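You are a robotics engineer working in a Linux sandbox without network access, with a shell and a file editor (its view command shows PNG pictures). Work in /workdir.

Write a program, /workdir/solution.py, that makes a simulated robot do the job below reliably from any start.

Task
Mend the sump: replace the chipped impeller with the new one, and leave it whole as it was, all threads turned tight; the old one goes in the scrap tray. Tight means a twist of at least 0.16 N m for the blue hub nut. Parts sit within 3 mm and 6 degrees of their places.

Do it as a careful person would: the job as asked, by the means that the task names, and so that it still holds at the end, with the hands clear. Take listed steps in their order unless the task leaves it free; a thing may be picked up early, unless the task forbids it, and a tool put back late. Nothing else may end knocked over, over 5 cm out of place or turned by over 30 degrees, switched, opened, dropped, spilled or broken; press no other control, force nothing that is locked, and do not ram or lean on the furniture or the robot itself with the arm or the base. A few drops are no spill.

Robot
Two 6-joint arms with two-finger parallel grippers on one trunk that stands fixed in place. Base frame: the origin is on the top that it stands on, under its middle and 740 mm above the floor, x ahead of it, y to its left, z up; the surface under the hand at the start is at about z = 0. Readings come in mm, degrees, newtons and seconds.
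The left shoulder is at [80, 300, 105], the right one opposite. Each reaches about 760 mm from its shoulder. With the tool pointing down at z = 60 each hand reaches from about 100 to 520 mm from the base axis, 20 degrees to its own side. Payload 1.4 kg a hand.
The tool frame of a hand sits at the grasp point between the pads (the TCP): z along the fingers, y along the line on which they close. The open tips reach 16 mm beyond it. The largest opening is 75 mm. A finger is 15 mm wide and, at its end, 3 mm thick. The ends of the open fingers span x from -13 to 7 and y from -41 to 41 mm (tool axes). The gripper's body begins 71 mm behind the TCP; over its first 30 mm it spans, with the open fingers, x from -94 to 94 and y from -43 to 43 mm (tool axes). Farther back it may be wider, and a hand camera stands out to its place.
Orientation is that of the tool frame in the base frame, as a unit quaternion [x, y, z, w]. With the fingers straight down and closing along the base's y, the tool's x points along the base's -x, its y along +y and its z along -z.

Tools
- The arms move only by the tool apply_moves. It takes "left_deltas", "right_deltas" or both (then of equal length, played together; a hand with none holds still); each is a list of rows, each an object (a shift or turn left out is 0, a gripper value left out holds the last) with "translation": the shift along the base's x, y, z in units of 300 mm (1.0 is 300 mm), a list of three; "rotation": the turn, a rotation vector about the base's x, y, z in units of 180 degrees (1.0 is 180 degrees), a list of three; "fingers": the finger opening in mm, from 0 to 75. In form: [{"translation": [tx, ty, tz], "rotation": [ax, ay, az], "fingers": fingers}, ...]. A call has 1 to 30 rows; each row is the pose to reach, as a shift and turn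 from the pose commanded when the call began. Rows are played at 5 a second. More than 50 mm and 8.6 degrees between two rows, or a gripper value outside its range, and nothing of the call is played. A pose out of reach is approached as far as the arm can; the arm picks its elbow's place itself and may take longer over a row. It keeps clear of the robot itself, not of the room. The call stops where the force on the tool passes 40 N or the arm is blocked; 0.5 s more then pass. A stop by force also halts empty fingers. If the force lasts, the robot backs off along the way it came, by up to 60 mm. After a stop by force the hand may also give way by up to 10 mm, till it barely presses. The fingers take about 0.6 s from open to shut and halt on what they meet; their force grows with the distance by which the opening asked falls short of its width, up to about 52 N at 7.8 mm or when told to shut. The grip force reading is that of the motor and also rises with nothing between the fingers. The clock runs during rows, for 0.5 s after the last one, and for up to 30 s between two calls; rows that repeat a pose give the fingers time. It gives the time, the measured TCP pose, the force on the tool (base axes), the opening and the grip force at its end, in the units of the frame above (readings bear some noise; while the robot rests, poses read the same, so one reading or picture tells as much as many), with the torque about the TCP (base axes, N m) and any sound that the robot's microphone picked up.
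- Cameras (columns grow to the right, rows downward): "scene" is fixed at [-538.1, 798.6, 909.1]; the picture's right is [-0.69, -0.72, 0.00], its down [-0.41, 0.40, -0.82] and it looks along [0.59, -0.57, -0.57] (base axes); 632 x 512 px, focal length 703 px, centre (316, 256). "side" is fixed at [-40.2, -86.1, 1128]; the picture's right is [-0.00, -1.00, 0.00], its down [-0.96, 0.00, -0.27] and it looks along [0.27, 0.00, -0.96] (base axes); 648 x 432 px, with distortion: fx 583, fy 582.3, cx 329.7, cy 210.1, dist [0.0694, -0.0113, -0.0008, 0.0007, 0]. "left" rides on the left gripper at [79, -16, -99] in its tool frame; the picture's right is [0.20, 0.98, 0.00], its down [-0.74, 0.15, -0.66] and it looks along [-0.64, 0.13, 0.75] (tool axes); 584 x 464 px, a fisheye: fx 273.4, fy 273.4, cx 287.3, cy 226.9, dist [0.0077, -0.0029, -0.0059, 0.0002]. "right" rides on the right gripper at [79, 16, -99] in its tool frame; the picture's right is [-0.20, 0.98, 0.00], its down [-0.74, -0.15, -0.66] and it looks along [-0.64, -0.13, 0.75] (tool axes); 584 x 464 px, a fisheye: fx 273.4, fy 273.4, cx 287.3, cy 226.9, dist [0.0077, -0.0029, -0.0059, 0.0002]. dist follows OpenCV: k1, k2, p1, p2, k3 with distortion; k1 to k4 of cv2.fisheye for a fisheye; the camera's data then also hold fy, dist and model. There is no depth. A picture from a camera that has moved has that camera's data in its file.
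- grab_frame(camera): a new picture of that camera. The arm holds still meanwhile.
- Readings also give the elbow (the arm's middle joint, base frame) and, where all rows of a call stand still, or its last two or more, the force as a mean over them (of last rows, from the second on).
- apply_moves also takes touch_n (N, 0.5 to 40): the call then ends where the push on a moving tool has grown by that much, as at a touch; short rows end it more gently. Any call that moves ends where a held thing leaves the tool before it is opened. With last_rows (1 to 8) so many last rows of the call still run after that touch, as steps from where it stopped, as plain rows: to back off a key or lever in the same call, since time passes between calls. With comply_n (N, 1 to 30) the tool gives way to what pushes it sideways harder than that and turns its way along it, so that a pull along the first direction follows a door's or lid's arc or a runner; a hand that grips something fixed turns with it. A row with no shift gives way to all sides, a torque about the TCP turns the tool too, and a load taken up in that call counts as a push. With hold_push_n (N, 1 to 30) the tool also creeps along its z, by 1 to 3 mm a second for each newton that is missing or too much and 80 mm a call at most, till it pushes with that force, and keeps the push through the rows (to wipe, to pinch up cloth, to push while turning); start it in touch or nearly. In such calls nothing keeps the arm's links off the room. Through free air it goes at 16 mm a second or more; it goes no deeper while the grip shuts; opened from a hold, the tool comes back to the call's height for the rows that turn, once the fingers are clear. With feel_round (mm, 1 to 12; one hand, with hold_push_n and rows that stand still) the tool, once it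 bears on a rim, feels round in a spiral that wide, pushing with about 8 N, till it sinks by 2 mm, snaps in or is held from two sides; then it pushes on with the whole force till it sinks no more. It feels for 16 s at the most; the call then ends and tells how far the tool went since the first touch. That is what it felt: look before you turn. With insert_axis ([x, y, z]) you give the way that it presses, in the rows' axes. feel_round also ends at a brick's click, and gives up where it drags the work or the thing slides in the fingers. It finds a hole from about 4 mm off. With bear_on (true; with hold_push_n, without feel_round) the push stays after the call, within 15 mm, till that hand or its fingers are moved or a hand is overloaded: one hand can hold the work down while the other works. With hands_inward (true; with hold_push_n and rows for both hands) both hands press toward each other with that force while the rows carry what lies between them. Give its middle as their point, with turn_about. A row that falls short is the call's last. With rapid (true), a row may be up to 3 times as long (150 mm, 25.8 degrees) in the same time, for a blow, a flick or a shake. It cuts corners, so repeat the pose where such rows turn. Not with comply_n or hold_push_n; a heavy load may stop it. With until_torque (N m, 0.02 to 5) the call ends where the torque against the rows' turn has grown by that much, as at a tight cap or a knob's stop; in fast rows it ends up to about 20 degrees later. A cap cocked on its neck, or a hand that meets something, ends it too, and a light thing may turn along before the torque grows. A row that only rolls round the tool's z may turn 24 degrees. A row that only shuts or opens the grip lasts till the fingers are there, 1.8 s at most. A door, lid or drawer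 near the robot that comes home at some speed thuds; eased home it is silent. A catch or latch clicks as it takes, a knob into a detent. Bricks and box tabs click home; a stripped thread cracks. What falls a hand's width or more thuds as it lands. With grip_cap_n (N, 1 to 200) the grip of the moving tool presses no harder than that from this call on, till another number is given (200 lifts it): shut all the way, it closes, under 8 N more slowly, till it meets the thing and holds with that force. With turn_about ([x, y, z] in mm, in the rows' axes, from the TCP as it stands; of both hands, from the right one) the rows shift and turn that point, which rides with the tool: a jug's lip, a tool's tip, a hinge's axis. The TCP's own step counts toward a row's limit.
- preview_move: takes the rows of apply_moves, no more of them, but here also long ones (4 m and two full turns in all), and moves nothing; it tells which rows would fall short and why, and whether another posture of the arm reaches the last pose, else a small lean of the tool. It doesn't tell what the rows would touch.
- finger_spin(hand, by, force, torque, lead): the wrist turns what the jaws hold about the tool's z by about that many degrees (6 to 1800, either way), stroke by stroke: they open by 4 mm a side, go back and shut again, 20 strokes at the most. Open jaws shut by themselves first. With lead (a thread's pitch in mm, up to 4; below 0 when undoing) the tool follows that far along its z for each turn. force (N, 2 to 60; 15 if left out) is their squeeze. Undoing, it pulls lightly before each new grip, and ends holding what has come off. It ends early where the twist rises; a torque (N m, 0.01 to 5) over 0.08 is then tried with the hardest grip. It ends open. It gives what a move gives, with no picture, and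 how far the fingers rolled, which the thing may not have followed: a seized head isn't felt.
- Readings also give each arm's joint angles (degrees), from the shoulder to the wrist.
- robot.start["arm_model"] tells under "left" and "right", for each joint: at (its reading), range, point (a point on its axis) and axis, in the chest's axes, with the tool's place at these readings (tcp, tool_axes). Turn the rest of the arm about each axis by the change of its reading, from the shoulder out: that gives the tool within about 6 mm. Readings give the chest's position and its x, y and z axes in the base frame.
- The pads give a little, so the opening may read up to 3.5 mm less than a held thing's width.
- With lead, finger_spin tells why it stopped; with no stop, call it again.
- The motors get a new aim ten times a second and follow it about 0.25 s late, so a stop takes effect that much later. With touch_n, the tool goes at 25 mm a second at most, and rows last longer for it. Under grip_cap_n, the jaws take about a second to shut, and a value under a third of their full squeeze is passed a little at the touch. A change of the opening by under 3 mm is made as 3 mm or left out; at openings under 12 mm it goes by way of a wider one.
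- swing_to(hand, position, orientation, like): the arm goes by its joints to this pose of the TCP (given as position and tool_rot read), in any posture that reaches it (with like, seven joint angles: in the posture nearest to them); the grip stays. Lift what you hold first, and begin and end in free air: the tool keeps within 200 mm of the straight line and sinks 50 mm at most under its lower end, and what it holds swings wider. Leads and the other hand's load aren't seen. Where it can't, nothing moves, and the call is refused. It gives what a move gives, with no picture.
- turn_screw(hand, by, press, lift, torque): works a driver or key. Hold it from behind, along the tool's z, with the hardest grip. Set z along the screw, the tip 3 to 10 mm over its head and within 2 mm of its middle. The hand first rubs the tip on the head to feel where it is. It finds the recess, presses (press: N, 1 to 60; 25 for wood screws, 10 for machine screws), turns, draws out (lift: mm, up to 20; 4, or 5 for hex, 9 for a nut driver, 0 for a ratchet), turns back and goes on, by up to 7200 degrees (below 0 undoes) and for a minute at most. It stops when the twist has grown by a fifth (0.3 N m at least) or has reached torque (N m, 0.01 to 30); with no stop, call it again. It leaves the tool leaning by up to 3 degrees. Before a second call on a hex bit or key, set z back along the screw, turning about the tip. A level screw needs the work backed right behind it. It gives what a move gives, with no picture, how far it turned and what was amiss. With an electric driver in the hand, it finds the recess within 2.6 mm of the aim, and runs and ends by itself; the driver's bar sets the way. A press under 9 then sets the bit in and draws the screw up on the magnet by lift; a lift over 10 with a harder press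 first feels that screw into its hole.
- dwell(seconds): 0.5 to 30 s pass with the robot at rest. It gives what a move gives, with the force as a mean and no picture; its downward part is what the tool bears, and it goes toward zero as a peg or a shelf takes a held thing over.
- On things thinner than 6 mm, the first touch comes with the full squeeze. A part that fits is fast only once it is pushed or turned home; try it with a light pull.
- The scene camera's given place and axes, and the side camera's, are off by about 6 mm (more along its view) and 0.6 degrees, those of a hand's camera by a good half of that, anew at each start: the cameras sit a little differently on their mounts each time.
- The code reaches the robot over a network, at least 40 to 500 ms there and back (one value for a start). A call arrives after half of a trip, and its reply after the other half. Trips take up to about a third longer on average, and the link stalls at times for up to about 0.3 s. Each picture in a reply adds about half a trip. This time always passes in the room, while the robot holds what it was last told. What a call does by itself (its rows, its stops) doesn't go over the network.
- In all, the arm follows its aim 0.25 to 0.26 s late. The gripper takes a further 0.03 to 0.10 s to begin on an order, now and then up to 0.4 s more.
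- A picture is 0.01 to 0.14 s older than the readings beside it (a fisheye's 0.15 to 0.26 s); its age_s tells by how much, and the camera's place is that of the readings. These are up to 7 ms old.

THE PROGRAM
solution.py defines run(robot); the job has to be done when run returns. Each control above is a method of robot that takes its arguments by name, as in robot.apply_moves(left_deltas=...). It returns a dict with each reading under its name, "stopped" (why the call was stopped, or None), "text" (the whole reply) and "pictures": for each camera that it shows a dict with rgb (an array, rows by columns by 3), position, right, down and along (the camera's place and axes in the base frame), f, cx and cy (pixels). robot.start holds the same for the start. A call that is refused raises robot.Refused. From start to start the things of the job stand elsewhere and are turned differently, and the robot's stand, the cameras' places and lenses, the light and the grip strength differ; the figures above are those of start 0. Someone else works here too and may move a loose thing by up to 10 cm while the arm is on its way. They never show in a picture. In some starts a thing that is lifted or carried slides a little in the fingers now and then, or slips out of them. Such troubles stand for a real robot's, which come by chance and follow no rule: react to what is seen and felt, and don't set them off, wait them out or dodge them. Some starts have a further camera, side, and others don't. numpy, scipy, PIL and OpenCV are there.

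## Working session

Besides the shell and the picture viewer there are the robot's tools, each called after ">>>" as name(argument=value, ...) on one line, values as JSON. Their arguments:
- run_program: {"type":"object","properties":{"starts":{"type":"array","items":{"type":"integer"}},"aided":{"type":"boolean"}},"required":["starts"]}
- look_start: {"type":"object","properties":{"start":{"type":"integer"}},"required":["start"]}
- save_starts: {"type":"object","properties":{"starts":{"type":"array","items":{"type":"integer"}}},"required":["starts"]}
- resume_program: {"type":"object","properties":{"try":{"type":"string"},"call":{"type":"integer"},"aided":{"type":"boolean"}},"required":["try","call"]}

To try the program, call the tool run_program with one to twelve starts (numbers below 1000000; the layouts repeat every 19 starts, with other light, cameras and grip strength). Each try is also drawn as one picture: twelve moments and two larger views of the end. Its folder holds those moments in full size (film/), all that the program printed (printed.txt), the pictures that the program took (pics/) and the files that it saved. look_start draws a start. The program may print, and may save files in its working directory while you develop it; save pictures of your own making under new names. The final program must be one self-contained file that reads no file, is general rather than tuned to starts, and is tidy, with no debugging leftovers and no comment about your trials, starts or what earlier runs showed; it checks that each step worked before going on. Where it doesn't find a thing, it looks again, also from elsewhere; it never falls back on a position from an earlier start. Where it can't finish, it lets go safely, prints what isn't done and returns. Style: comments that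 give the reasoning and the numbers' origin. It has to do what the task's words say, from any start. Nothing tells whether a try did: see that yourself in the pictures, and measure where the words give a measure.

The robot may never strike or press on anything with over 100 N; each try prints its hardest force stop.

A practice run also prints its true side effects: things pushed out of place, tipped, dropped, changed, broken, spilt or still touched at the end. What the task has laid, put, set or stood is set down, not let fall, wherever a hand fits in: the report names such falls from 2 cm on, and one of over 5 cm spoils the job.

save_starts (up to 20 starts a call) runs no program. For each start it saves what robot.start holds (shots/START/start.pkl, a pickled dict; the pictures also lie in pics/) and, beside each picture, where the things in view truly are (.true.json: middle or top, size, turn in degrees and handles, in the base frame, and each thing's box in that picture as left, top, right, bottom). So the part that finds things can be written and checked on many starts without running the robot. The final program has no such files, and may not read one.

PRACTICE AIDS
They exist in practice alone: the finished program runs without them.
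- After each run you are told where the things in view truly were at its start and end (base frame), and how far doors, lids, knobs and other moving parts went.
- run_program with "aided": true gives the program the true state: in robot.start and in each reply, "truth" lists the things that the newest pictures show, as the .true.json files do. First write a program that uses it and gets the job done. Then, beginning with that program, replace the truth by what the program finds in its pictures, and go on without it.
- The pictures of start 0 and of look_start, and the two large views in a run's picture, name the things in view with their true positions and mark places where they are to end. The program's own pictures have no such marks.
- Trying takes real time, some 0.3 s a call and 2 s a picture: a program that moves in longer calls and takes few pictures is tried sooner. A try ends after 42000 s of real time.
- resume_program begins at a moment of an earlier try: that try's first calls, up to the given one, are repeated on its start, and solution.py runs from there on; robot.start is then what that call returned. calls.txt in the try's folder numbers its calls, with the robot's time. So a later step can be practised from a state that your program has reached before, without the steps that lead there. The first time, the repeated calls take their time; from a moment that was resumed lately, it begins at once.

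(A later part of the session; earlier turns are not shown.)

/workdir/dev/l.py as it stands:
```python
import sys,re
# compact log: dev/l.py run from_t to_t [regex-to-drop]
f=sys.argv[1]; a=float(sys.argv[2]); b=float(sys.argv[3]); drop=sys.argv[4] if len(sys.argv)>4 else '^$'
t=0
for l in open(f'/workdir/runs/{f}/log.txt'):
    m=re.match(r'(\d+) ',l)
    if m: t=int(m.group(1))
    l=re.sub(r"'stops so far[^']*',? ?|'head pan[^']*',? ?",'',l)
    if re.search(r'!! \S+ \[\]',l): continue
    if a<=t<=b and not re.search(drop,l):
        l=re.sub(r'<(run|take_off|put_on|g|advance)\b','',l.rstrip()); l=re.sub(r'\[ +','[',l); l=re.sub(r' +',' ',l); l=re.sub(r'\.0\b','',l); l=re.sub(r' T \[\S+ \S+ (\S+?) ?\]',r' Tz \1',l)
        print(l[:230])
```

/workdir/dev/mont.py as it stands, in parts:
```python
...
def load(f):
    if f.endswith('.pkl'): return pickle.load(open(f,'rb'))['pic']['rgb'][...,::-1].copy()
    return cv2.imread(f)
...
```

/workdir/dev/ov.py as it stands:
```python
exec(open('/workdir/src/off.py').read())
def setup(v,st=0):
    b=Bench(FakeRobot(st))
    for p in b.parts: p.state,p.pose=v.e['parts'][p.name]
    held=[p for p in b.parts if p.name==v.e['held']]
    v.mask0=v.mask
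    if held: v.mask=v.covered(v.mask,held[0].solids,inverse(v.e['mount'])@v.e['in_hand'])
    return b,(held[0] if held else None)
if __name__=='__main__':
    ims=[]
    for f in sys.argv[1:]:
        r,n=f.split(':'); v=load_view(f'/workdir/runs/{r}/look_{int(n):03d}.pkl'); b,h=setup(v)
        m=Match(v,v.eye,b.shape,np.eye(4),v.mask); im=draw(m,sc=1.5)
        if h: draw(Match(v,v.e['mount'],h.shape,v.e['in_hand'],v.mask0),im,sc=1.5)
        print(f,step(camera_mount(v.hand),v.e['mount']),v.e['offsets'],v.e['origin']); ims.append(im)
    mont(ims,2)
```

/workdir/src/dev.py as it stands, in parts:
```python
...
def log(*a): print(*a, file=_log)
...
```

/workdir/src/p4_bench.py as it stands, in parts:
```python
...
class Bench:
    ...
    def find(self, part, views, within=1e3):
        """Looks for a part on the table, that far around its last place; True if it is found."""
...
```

```bash
cd /workdir; python3 dev/l.py 029_start9 1795 1836 | cut -c1-200 | tail -24;  python3 dev/l.py 029_start9 1905 1924 | cut -c1-200 | tail -12
```

```text
STEP 1818 c1086 snap_on left
STEP 1818 c1086 slip_on left
1819 l slide<lower<slip_on [-1.5 -45.2 77.8] yaw -90 tilt 5.1 F [-4. 5.6 -1.6] Tz 0.03 w 14.4 part [-1.8 -45.4 52.7] sl 0.4 ([333, -36, 62], -15, 1)
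1820 l slide<lower<slip_on [-1.4 -45.3 74.8] yaw -90 tilt 5 F [4.5 -6.7 7. ] Tz -0.01 w 14.4 part [-1.7 -45.4 49.8] sl 0.3 ([333, -36, 59], -15, 1)
STEP -> True
1821 l relax<snap_on [-1.4 -45.3 76. ] yaw -90 tilt 5.1 F [-0.4 0.9 0.8] Tz -0.01 w 14.4 part [-1.7 -45.5 51. ] sl 0.4 ([333, -36, 60], -15, 1)
1822 l press<snap_on [-0.9 -44.4 73.9] yaw -90 tilt 5.1 F [-6.8 7.2 2.2] Tz -0.03 w 14.4 part [-1.3 -44.6 48.9] sl 0.5 ([333, -36, 59], -15, 1)
1823 l press<snap_on [-2.1 -45.4 73.9] yaw -90 tilt 5.1 F [2.4 -2.7 9.9] Tz 0. w 14.4 part [-2.5 -45.5 48.9] sl 0.5 ([333, -36, 59], -15, 1)
1824 l press<snap_on [-2.1 -45.4 73.5] yaw -90 tilt 5.1 F [0. -1. 13.3] Tz 0.03 w 14.4 part [-2.5 -45.5 48.5] sl 0.5 ([333, -36, 59], -15, 1)
1825 l press<snap_on [-2.1 -45.3 72.8] yaw -90 tilt 5 F [-0.7 1.3 13.2] Tz 0.02 w 14.4 part [-2.6 -45.5 47.8] sl 0.5 ([333, -36, 59], -15, 1)
1826 l press<snap_on [-2.4 -46.2 72.7] yaw -91 tilt 5.1 F [-2.6 3.2 15.9] Tz 0.02 w 14.4 part [-2.9 -46.3 47.7] sl 0.5 ([333, -36, 59], -15, 1)
 !! 1827 ['heard: snap']
1827 l press<snap_on [-2.1 -45.9 71.1] yaw -90 tilt 5.1 F [-1.5 1.9 18.2] Tz -0.02 w 14.4 part [-2.6 -46. 46.1] sl 0.6 ([333, -36, 58], -15, 0)
1828 l snap_on<fit [-1.8 -45.4 74.1] yaw -90 tilt 5.1 F [5.5 -7.2 3.5] Tz -0.01 w 14.4 part [-2.1 -45.6 49.1] sl 0.5 ([333, -36, 58], -15, 0)
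1829 l relax<comes_up<snap_on [-1.5 -45.7 74.5] yaw -90 tilt 5.2 F [3.1 -3.1 1.6] Tz -0.02 w 14.4 part [-1.8 -45.9 49.5] sl 0.6 ([333, -36, 58], -15, 0)
1830 l comes_up<snap_on [-2.8 -45.3 75. ] yaw -90 tilt 4.6 F [2.7 -2.7 -4.3] Tz -0.04 w 14.4 part [-3.3 -45.2 50. ] sl 0.6 ([333, -36, 58], -15, 0)
1830 l comes_up<snap_on [-1. -45. 74.6] yaw -90 tilt 5.3 F [7.1 -9.4 2. ] Tz 0.06 w 14.4 part [-1.3 -45.3 49.6] sl 0.6 ([333, -36, 58], -15, 0)
STEP -> True
1831 l relax<fit [-1.3 -44.7 73.8] yaw -90 tilt 5.2 F [-0.4 -0.4 0.3] Tz 0.01 w 14.4 part [-1.6 -45. 48.8] sl 0.6 ([333, -36, 58], -15, 0)
1832 l set_fingers<let_go<fit [-1.2 -44.8 73.6] yaw -90 tilt 5.3 F [3.2 -3.3 1. ] Tz -0.02 w 28.5
1834 l slide<withdraw [-3. -42.3 158.5] yaw -90 tilt 13 F [0.3 -0.1 -2.3] Tz -0.01 w 28.5
 LOOK 87 l True shape:1.00/120 d[-1.6 0.1 1.9 -0.1 0.4 0. ] S [333.4 11. -2. ]
 INSPECT new impeller [-1.2 -0.1 2.6 0. -0. -75. ] shape:0.89/42 d[0.3 -1.2 -2.2 -0. -0. -0. ]
STEP 1835 c1103 put_on filter screen
1916 r settle<reach_for<fetch [-149.6 -31.3 18.3] yaw 90 tilt 8.8 F [-0.4 -0.9 -1. ] Tz -0.01 w 55.5
1916 r settle<reach_for<fetch [-149.9 -32.1 18.3] yaw 90 tilt 8.6 F [-0.5 0. -0.4] Tz 0.01 w 55.5
1917 r settle<reach_for<fetch [-149.2 -31.4 20.2] yaw 90 tilt 9.1 F [1.9 2.5 -1. ] Tz 0.01 w 55.5
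1919 r set_fingers<take<pick_up [-149.7 -31.2 20.3] yaw 90 tilt 9 F [0.9 1.9 -0.4] Tz 0.01 w 41.1
 !! 1920.5 ['stopped in row 4 (right hand): the held thing left the tool']
1920 r slide<lift<pick_up [-149.8 -32.7 49.5] yaw 90 tilt 8.9 F [-1.3 -0.6 2. ] Tz -0.02 w 0
STEP 1920 !!!! Mishap the spray arm slipped out of the right hand
STEP 1920 c1168 search spray arm
1923 r travel<look_at<search [-162. -57.8 170.6] yaw 70 tilt 0.2 F [-0.8 -1.3 -1.5] Tz 0.04 w 0
 LOOK 94 r True shape:0.98/194 d[2.2 -2. -0.2 -0. -0.1 -0.3] S [319.6 12.8 2.4]
 FIND spray arm True [-149.2 -32.2 -0.4] yaw -90 spray_arm_shape:1.00/94 d[-2.2 0.8 -0.4 0. -0.1 -0. ]
STEP 1924 c1170 put_on spray arm
```

```bash
cd /workdir; python3 dev/ov.py 029_start9:32 029_start9:33 029_start9:34 029_start9:36
```

```text
029_start9:32 [-5.37 -0.03  8.11  0.12  0.04 -0.43] [ 0.78 -0.01 -0.03 -0.53  1.09 -3.38] [335.62  10.24  -0.29]
029_start9:33 [-5.37 -0.03  8.11  0.12  0.04 -0.43] [ 0.78  0.12 -0.07 -0.43  1.12 -3.24] [335.04  10.08  -0.66]
029_start9:34 [-5.37 -0.03  8.11  0.12  0.04 -0.43] [ 0.69  0.38  0.13 -0.82  0.99 -3.31] [335.92   9.33  -2.6 ]
029_start9:36 [-5.37 -0.03  8.11  0.12  0.04 -0.43] [ 0.59  0.21 -0.07 -0.33  0.82 -3.39] [334.71  10.52  -1.22]
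```

View /tmp/m.png

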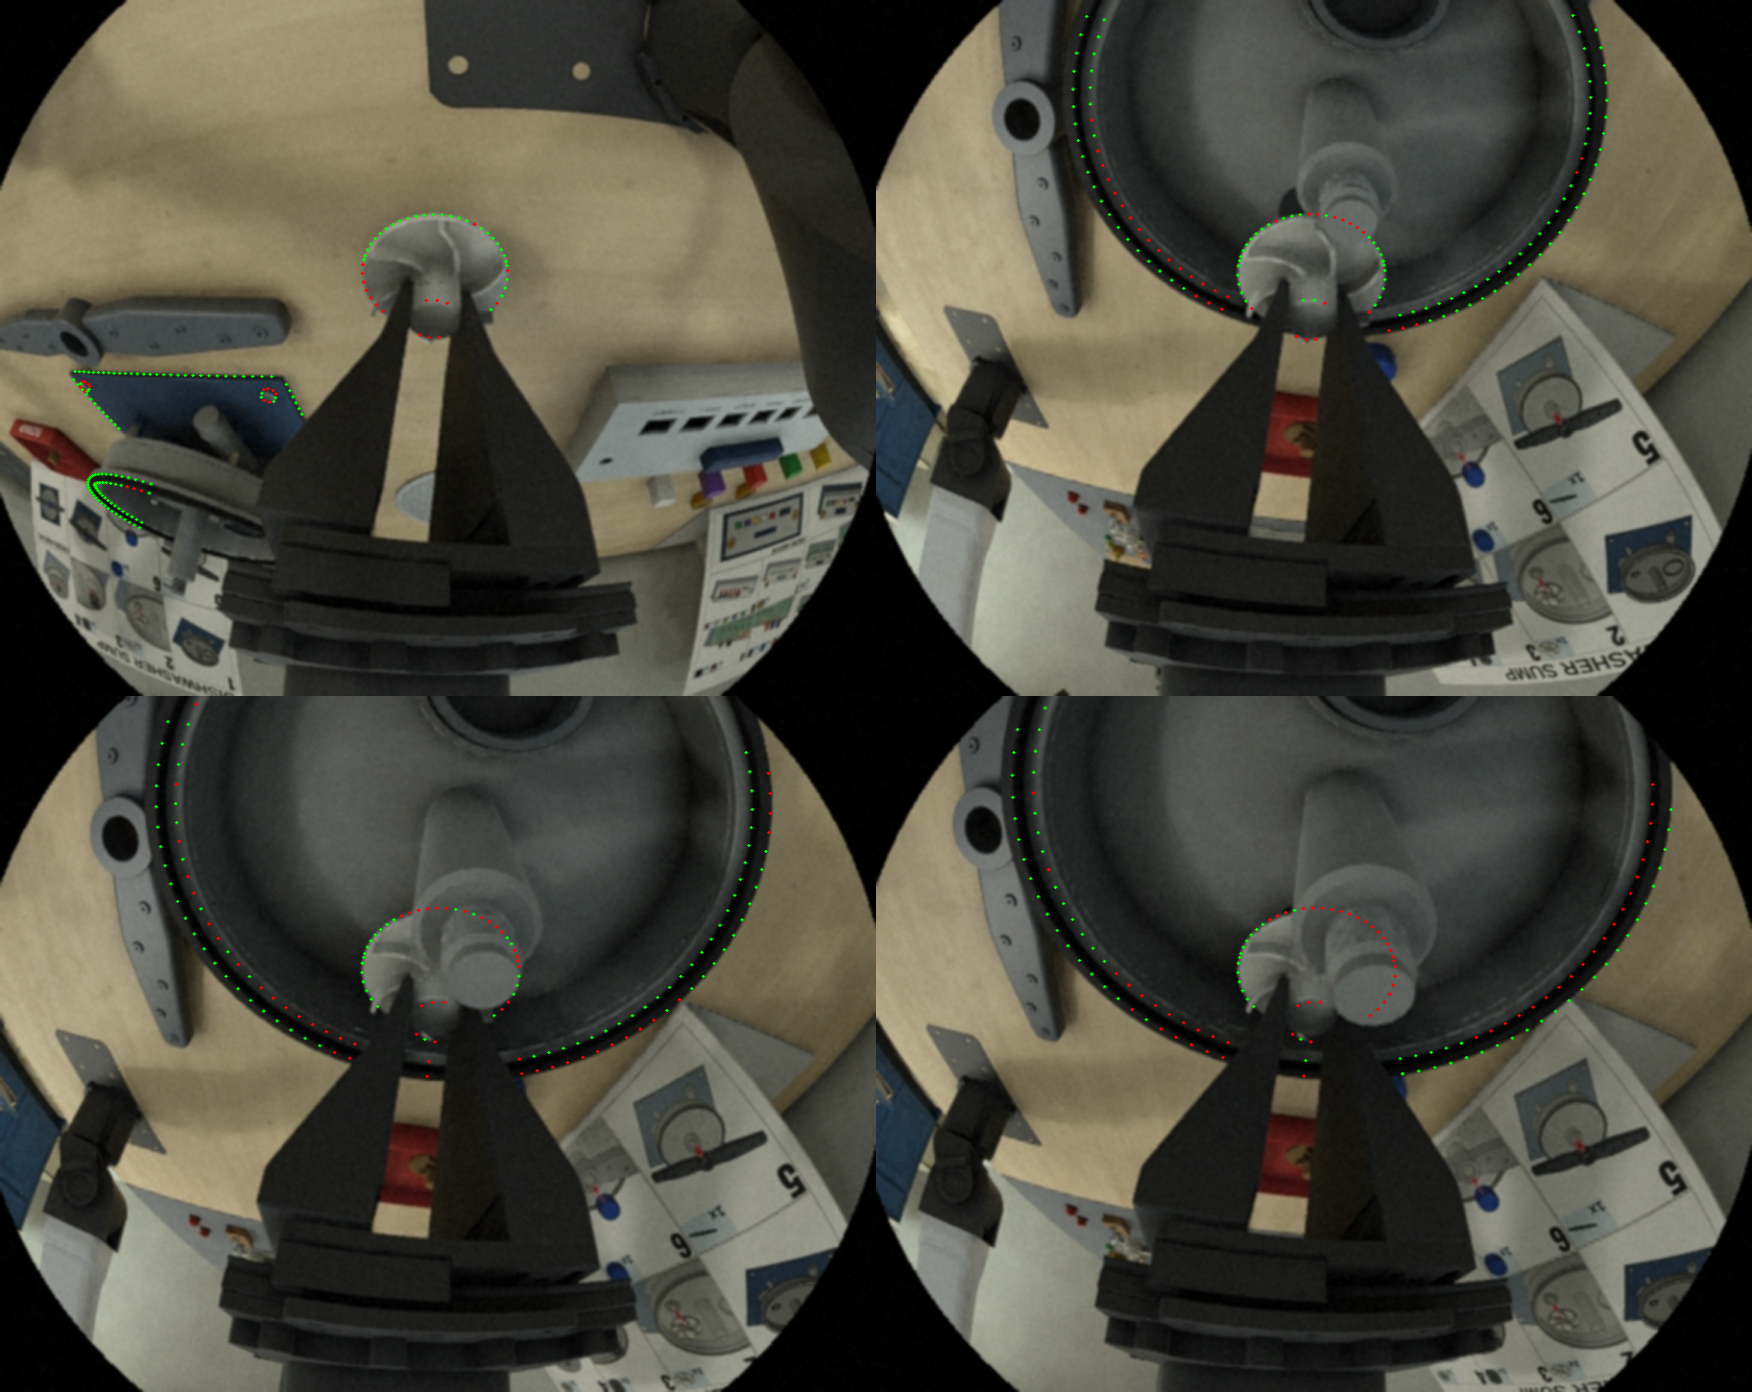

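```bash
cd /workdir; cat dev/bias.py; cat dev/ba.py | head -70
```

```text
import re,sys,glob,numpy as np
np.set_printoptions(suppress=True,precision=1,linewidth=200)
SS={0:(283,60),1:(233,-40),2:(283,60),3:(333,60),4:(333,-90),5:(233,10),6:(283,60),7:(233,10),8:(333,10),9:(333,10),10:(233,-90),11:(233,10),12:(233,60),13:(333,110),14:(283,60),15:(283,10),16:(333,110),17:(233,10),18:(283,110)}
H={'new impeller':(11,59),'filter screen':(11,115),'spray arm':(10,115),'hub nut':(10,126)}
out={}
for d in sys.argv[1:]:
    st=int(d.split('start')[1].strip('/')); S=np.r_[SS[st%19],0]; part=None; seq={}; res={}
    for l in open(d+'/log.txt'):
        m=re.match(r'STEP \d+ c\d+ put_on (.*)',l)
        if m: part=m.group(1); key=(part,len(seq)); seq[key]=[]; res[key]=''
        if l.startswith('STEP   ->'): res[key]+=l.split()[-1][0]
        m=re.match(r'\d+ (\w) \w+<fit.*yaw (\S+) tilt.* part \[(.*?)\] sl (\S+) \(\[(.*?)\]',l)
        if m:
            p=np.array(m.group(3).split(),float); t=np.array(m.group(5).split(','),float)-S-(0,0,H[part][0]); y=np.radians(float(m.group(2)))
            if H[part][1]+1<t[2]<H[part][1]+12:
                e=p-t; seq[key].append([e[0]*np.cos(y)+e[1]*np.sin(y),-e[0]*np.sin(y)+e[1]*np.cos(y),e[2],e[0],e[1]])
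    for key,v in seq.items():
        if len(v)>2: out.setdefault(key[0],[]).append((st,len(v),np.mean(v,0),res[key]))
for part,v in out.items():
    print(part,'(tool x,y,z | base x,y) mean',np.mean([a[2] for a in v],0),'sd',np.std([a[2] for a in v],0)); print('   ',' '.join(f'{a[0]}:{a[2][:3]}{a[3]}' for a in v))
# shape bundle adjustment: items = list of dict(view, eye, pose, mask, spread, pivot, kw); make(theta, **kw) -> shape
exec(open('/workdir/dev/ov.py').read().split("if __name__")[0])
def visible(view,shape,pose,mask):
    keep=[]
    for edges,solids in shape(inverse(pose)[:3,3]):
        if len(edges): keep.append(sample(mask,view.pixels(placed(pose,edges[:,:3]))[None])[0]==0)
        mask=view.covered(mask,solids,pose)
    return np.concatenate(keep)
def alledges(shape,pose): return np.vstack([e for e,_ in shape(inverse(pose)[:3,3]) if len(e)])
def ba(items,make,theta,sd,windows=(4,3,2,2,2,1.5,1.5),verbose=True):
    names=list(theta); th=np.array([theta[k] for k in names],float); th0=th.copy(); sd=np.array([sd.get(k,3) for k in names],float)
    for it in items: it['tot']=np.zeros(6); it['first']=it['pose']
    for w in windows:
        N=np.diag(1/sd**2); g=-N@(th-th0); back=[]
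        for it in items:
            v=it['view']; mk=lambda t: make(dict(zip(names,t)),**it.get('kw',{}))
            P=inverse(it['eye'])@it['pose']; sh=mk(th)
            keep=visible(v,sh,P,it['mask'])
            if keep.sum()<8: it['share']=0; back.append(None); continue
            pts,px,n,t=v.outline(sh,P,it['mask']); off,con=v.edge_offsets(px,n,t,w); pts=placed(it['eye'],pts)
            nud=v.pixels(placed(inverse(it['eye']),pts+0.1*np.eye(3)[:,None])); A=((nud-px)*n).sum(2).T/.1
            A=np.hstack([A,np.radians(np.cross(pts-it['pivot']-it['tot'][:3],A))])
            B=[]
            for k in range(len(th)):
                t2=th.copy(); t2[k]+=.02; e=alledges(mk(t2),P)
                B.append(((v.pixels(placed(P,e[keep,:3]))-px)*n).sum(1)/.02 if len(e)==len(keep) else 0*off)
            B=np.array(B).T; B[np.abs(B)>20]=0
            clear=con>.035; W=clear/(1+(off/(.35*w))**2)**2*min(1,40/max(clear.sum(),1))/.25**2
            pr=np.diag(1/np.square(it['spread'])); H=A.T@(A*W[:,None])+pr; C=A.T@(B*W[:,None]); ga=A.T@(W*off)-pr@it['tot']
            N=N+B.T@(B*W[:,None])-C.T@np.linalg.solve(H,C); g=g+B.T@(W*off)-C.T@np.linalg.solve(H,ga); back.append((H,C,ga))
            ok=clear&(np.abs(off)<1); it['share']=ok.mean(); it['count']=ok.sum(); it['rms']=np.sqrt(np.mean(off[ok]**2)) if ok.any() else 0
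        d=np.linalg.solve(N,g); th+=d
        for it,b in zip(items,back):
            if b: it['tot']+=np.linalg.solve(b[0],b[2]-b[1]@d); it['pose']=stepped(it['first'],it['tot'],it['pivot'])
    s=np.sqrt(np.diag(np.linalg.inv(N)))
    print(' '.join(f'{k}={a:.2f}±{b:.2f}' for k,a,b in zip(names,th,s)))
    print('share',np.mean([it['share'] for it in items]).round(3),'rms',np.mean([it.get('rms',0) for it in items]).round(3))
    if verbose:
        for it in items: print(it['name'],f"{it['share']:.2f}/{it.get('count')} rms {it.get('rms',0):.2f}",it['tot'])
    return dict(zip(names,th))
def torus(radius,z,thick,side,count,eye):
    edges=arc(radius,z,DARK,count); out=edges[:,6:9]
    normal=np.cross(edges[:,3:6],eye-edges[:,:3]); normal/=np.linalg.norm(normal,axis=1,keepdims=True)
    edges[:,6:9]=side*normal; edges[:,:3]+=thick*edges[:,6:9]
    return edges
def gather(name,files,states=('seated','held','loose')):
    items=[]
    for f in files:
        v=load_view(f); b,h=setup(v); part=[p for p in b.parts if p.name==name][0]
        if part.state not in states: continue
        eye=v.eye
        if v.sighted:
            m=Match(v,v.eye,b.shape,np.eye(4),v.mask).fit([5,5,5,1,1,1],v.eye[:3,3],(5,3,2,2,2)); eye=inverse(m.pose)@v.eye; v.weight=m.weight
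        v.eye=eye
        if h is part: items.append(dict(name=f[14:],view=v,eye=v.e['mount'],pose=v.e['in_hand'],mask=v.mask0,spread=[5,.5,5,.7,4,3],pivot=PADS,state='held',b=b,part=part))
        elif v.sighted and not h:
            mask=v.mask
            if part.state=='seated':
                over=[p for p in b.stack[:b.parts.index(part)] if p.state=='seated']
                for p in over: mask=v.covered(mask,p.solids,inverse(eye)@p.pose)
                mask=v.covered(mask,[rings((POST_RADIUS,part.seat[2,3]+22),(POST_RADIUS,POST_TOP)),rings((STUD_RADIUS,POST_TOP),(STUD_RADIUS,STUD_TOP))],inverse(eye))
            else: mask=b.hidden(v,part)
            items.append(dict(name=f[14:],view=v,eye=eye,pose=part.pose,mask=mask,spread=[.4,.4,.3,.15,.15,3] if part.state=='seated' else [5,5,1,.4,.4,3],pivot=part.pose[:3,3],state=part.state,b=b,part=part))
    return items
def zoom(it,shape,box,sc,gamma=.6):
    v=it['view']; im=np.uint8(255*(np.asarray(cv2.imdecode(v.e['pic']['rgb'],1))/255.)**gamma)[...,::-1]
    im=draw(Match(v,it['eye'],shape,it['pose'],it['mask']),cv2.resize(im,None,fx=sc,fy=sc,interpolation=cv2.INTER_CUBIC),sc)
    return im[int(box[1]*sc):int(box[1]*sc)+int((box[3]-box[1])*sc),int(box[0]*sc):int(box[0]*sc)+int((box[2]-box[0])*sc)]
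```

```bash
cd /workdir; cat > dev/imp.py <<'E'
import re,sys,pickle,numpy as np
# impeller estimate minus truth over the first insertion try
for d in sys.argv[1:]:
    L=open(d+'/log.txt').read(); i=L.find('put_on new impeller'); j=L.find('snap_on',i)
    if j<0: continue
    S=[t for t in pickle.load(open(d+'/look_002.pkl','rb'))['truth'] if 'screen' in t['name']][0]['centre']; S=np.array([S[0]+.33,S[1],11])
    seg=L[i:j]; k=seg.rfind('LOOK'); E=[]
    for m in re.finditer(r'\d+ (\w) \S*fit\S* \[(.*?)\] yaw (\S+) tilt (\S+) .*part \[(.*?)\] sl (\S+) \(\[(.*?)\]',seg[k:]):
        E.append(np.array(m[5].split(),float)-(np.array(m[7].split(','),float)-S))
    looks=re.findall(r'LOOK (\d+) \w \w+ shape:(\S+) d\[.*?\] shape:(\S+)',seg)
    if E: print(d[5:],m[1],'yaw',m[3],'tilt',m[4],'err',np.mean(E,0).round(1),len(E),looks[-3:])
E
python3 dev/imp.py runs/025_start{0,3,4,10,11,12,16,17,18} runs/029_*
```

```text
025_start0 l yaw 15 tilt 1.1 err [ 0.3 -0.2 -0.1] 8 [('34', '0.84/38', '0.85/127'), ('35', '0.84/38', '0.87/185'), ('36', '0.96/43', '0.92/162')]
025_start3 l yaw 15 tilt 1.8 err [-0.7 -0.2 -2.5] 24 [('32', '0.74/32', '0.89/34'), ('33', '0.91/39', '0.92/191'), ('34', '0.95/41', '0.91/162')]
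025_start4 r yaw 15 tilt 1.4 err [0.5 0.1 0.1] 15 [('32', '0.91/39', '0.96/133'), ('33', '0.93/40', '0.96/186'), ('34', '0.95/41', '0.91/139')]
025_start10 r yaw 15 tilt 0.8 err [ 0.6  0.5 -0.6] 8 [('34', '0.89/39', '0.87/90'), ('35', '0.86/38', '0.95/193'), ('36', '0.95/42', '0.90/167')]
025_start11 r yaw 15 tilt 1.2 err [ 0.3 -0.1  0.1] 15 [('37', '0.87/39', '0.93/186'), ('38', '0.87/39', '0.94/197'), ('39', '0.89/40', '0.91/154')]
025_start12 l yaw -90 tilt 1.9 err [-1.3  0.6 -3. ] 24 [('35', '0.80/35', '0.91/177'), ('36', '0.86/38', '0.99/117'), ('37', '0.52/23', '0.99/109')]
025_start16 l yaw 15 tilt 1.3 err [ 0.1 -0.1  0.3] 10 [('32', '0.68/30', '0.90/164'), ('33', '0.89/39', '0.94/205'), ('34', '0.89/39', '0.91/160')]
025_start17 l yaw -90 tilt 2.4 err [-1.2  0.1 -2.6] 24 [('32', '0.80/35', '0.70/28'), ('33', '0.84/37', '1.00/115'), ('34', '0.59/26', '0.98/111')]
025_start18 l yaw 15 tilt 1.0 err [ 0.2  0.1 -0.1] 15 [('32', '0.59/26', '0.77/62'), ('33', '0.88/38', '0.93/176'), ('34', '0.95/42', '0.92/154')]
029_start1 l yaw 15 tilt 1.8 err [-0.4 -0.3  0.8] 19 [('32', '0.80/35', '0.92/118'), ('33', '0.86/38', '0.91/176'), ('34', '0.89/39', '0.88/157')]
029_start12 r yaw 15 tilt 2.1 err [-0.6 -0.2  1.1] 13 [('32', '0.79/34', '0.91/107'), ('33', '0.91/39', '0.93/197'), ('34', '0.93/40', '0.87/159')]
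029_start13 r yaw 90 tilt 28.8 err [-0.2  1.1  1.2] 15 [('32', '0.80/37', '0.89/119'), ('33', '0.82/37', '0.94/196'), ('34', '0.87/39', '0.90/191')]
029_start14 l yaw -90 tilt 1.7 err [-0.5  0.8  2.8] 6 [('32', '0.73/32', '0.94/141'), ('33', '0.73/32', '0.99/114'), ('34', '0.66/29', '1.00/112')]
029_start15 l yaw -90 tilt 1.5 err [-0.   0.9  2. ] 10 [('32', '0.88/38', '0.87/103'), ('33', '0.84/36', '0.98/117'), ('34', '0.67/29', '0.97/114')]
029_start17 l yaw -90 tilt 2.0 err [-0.5  0.2  1.6] 13 [('32', '0.80/35', '0.74/29'), ('33', '0.89/39', '1.00/115'), ('34', '0.59/26', '1.00/115')]
029_start2 l yaw 15 tilt 1.5 err [-0.  -0.6  1.5] 13 [('33', '0.80/35', '0.89/117'), ('34', '0.98/43', '0.94/199'), ('35', '0.95/42', '0.95/185')]
029_start5 l yaw -90 tilt 1.6 err [-1.2  0.4  2.5] 15 [('32', '0.72/31', '0.89/135'), ('33', '0.91/39', '0.99/109'), ('34', '0.58/25', '1.00/110')]
029_start6 l yaw 15 tilt 1.9 err [-0.4 -0.2  2.1] 6 [('32', '0.70/31', '0.94/140'), ('33', '0.89/39', '0.83/165'), ('34', '0.89/39', '0.88/163')]
029_start7 l yaw -90 tilt 2.1 err [-0.2  0.1  1.7] 6 [('32', '0.80/35', '0.90/129'), ('33', '0.84/38', '1.00/119'), ('34', '0.64/29', '0.99/115')]
029_start8 r yaw 15 tilt 0.7 err [-0.1  0.4  1.4] 13 [('32', '0.58/25', '0.89/70'), ('33', '0.91/39', '0.95/195'), ('34', '0.88/38', '0.94/168')]
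029_start9 l yaw -90 tilt 7.4 err [-2.3  5.4  9.2] 24 [('32', '0.64/29', '0.86/114'), ('33', '0.68/30', '0.80/82'), ('34', '0.51/23', '0.71/75')]
```

```bash
cd /workdir; ls src dev; wc -l src/*.py
```

```text
dev:
ba.py
ba1.py
ba2.py
ba3.py
ba4.py
bak
bias.py
cam.py
dl.py
e1.py
e10.py
e11.py
e12.py
e13.py
e14.py
e15.py
e16.py
e17.py
e18.py
e19.py
e2.py
e3.py
e4.py
e5.py
e6.py
e7.py
e8.py
e9.py
ed.py
edge.py
end.py
imp.py
kin.py
l.py
lg.sh
mk.sh
mont.py
mounts.pkl
ov.py
plans.sh
troubles.py
views.pkl
x_lib.py
x_st0.py

src:
d_plan.py
d_prev.py
dev.py
mk.sh
off.py
p1_geometry.py
p2_vision.py
p3_shapes.py
p4_bench.py
p5_hand.py
p6_plan.py
p7_job.py
    9 src/d_plan.py
   22 src/d_prev.py
  134 src/dev.py
   43 src/off.py
  158 src/p1_geometry.py
  209 src/p2_vision.py
  168 src/p3_shapes.py
  212 src/p4_bench.py
  359 src/p5_hand.py
  149 src/p6_plan.py
  427 src/p7_job.py
 1890 total
```

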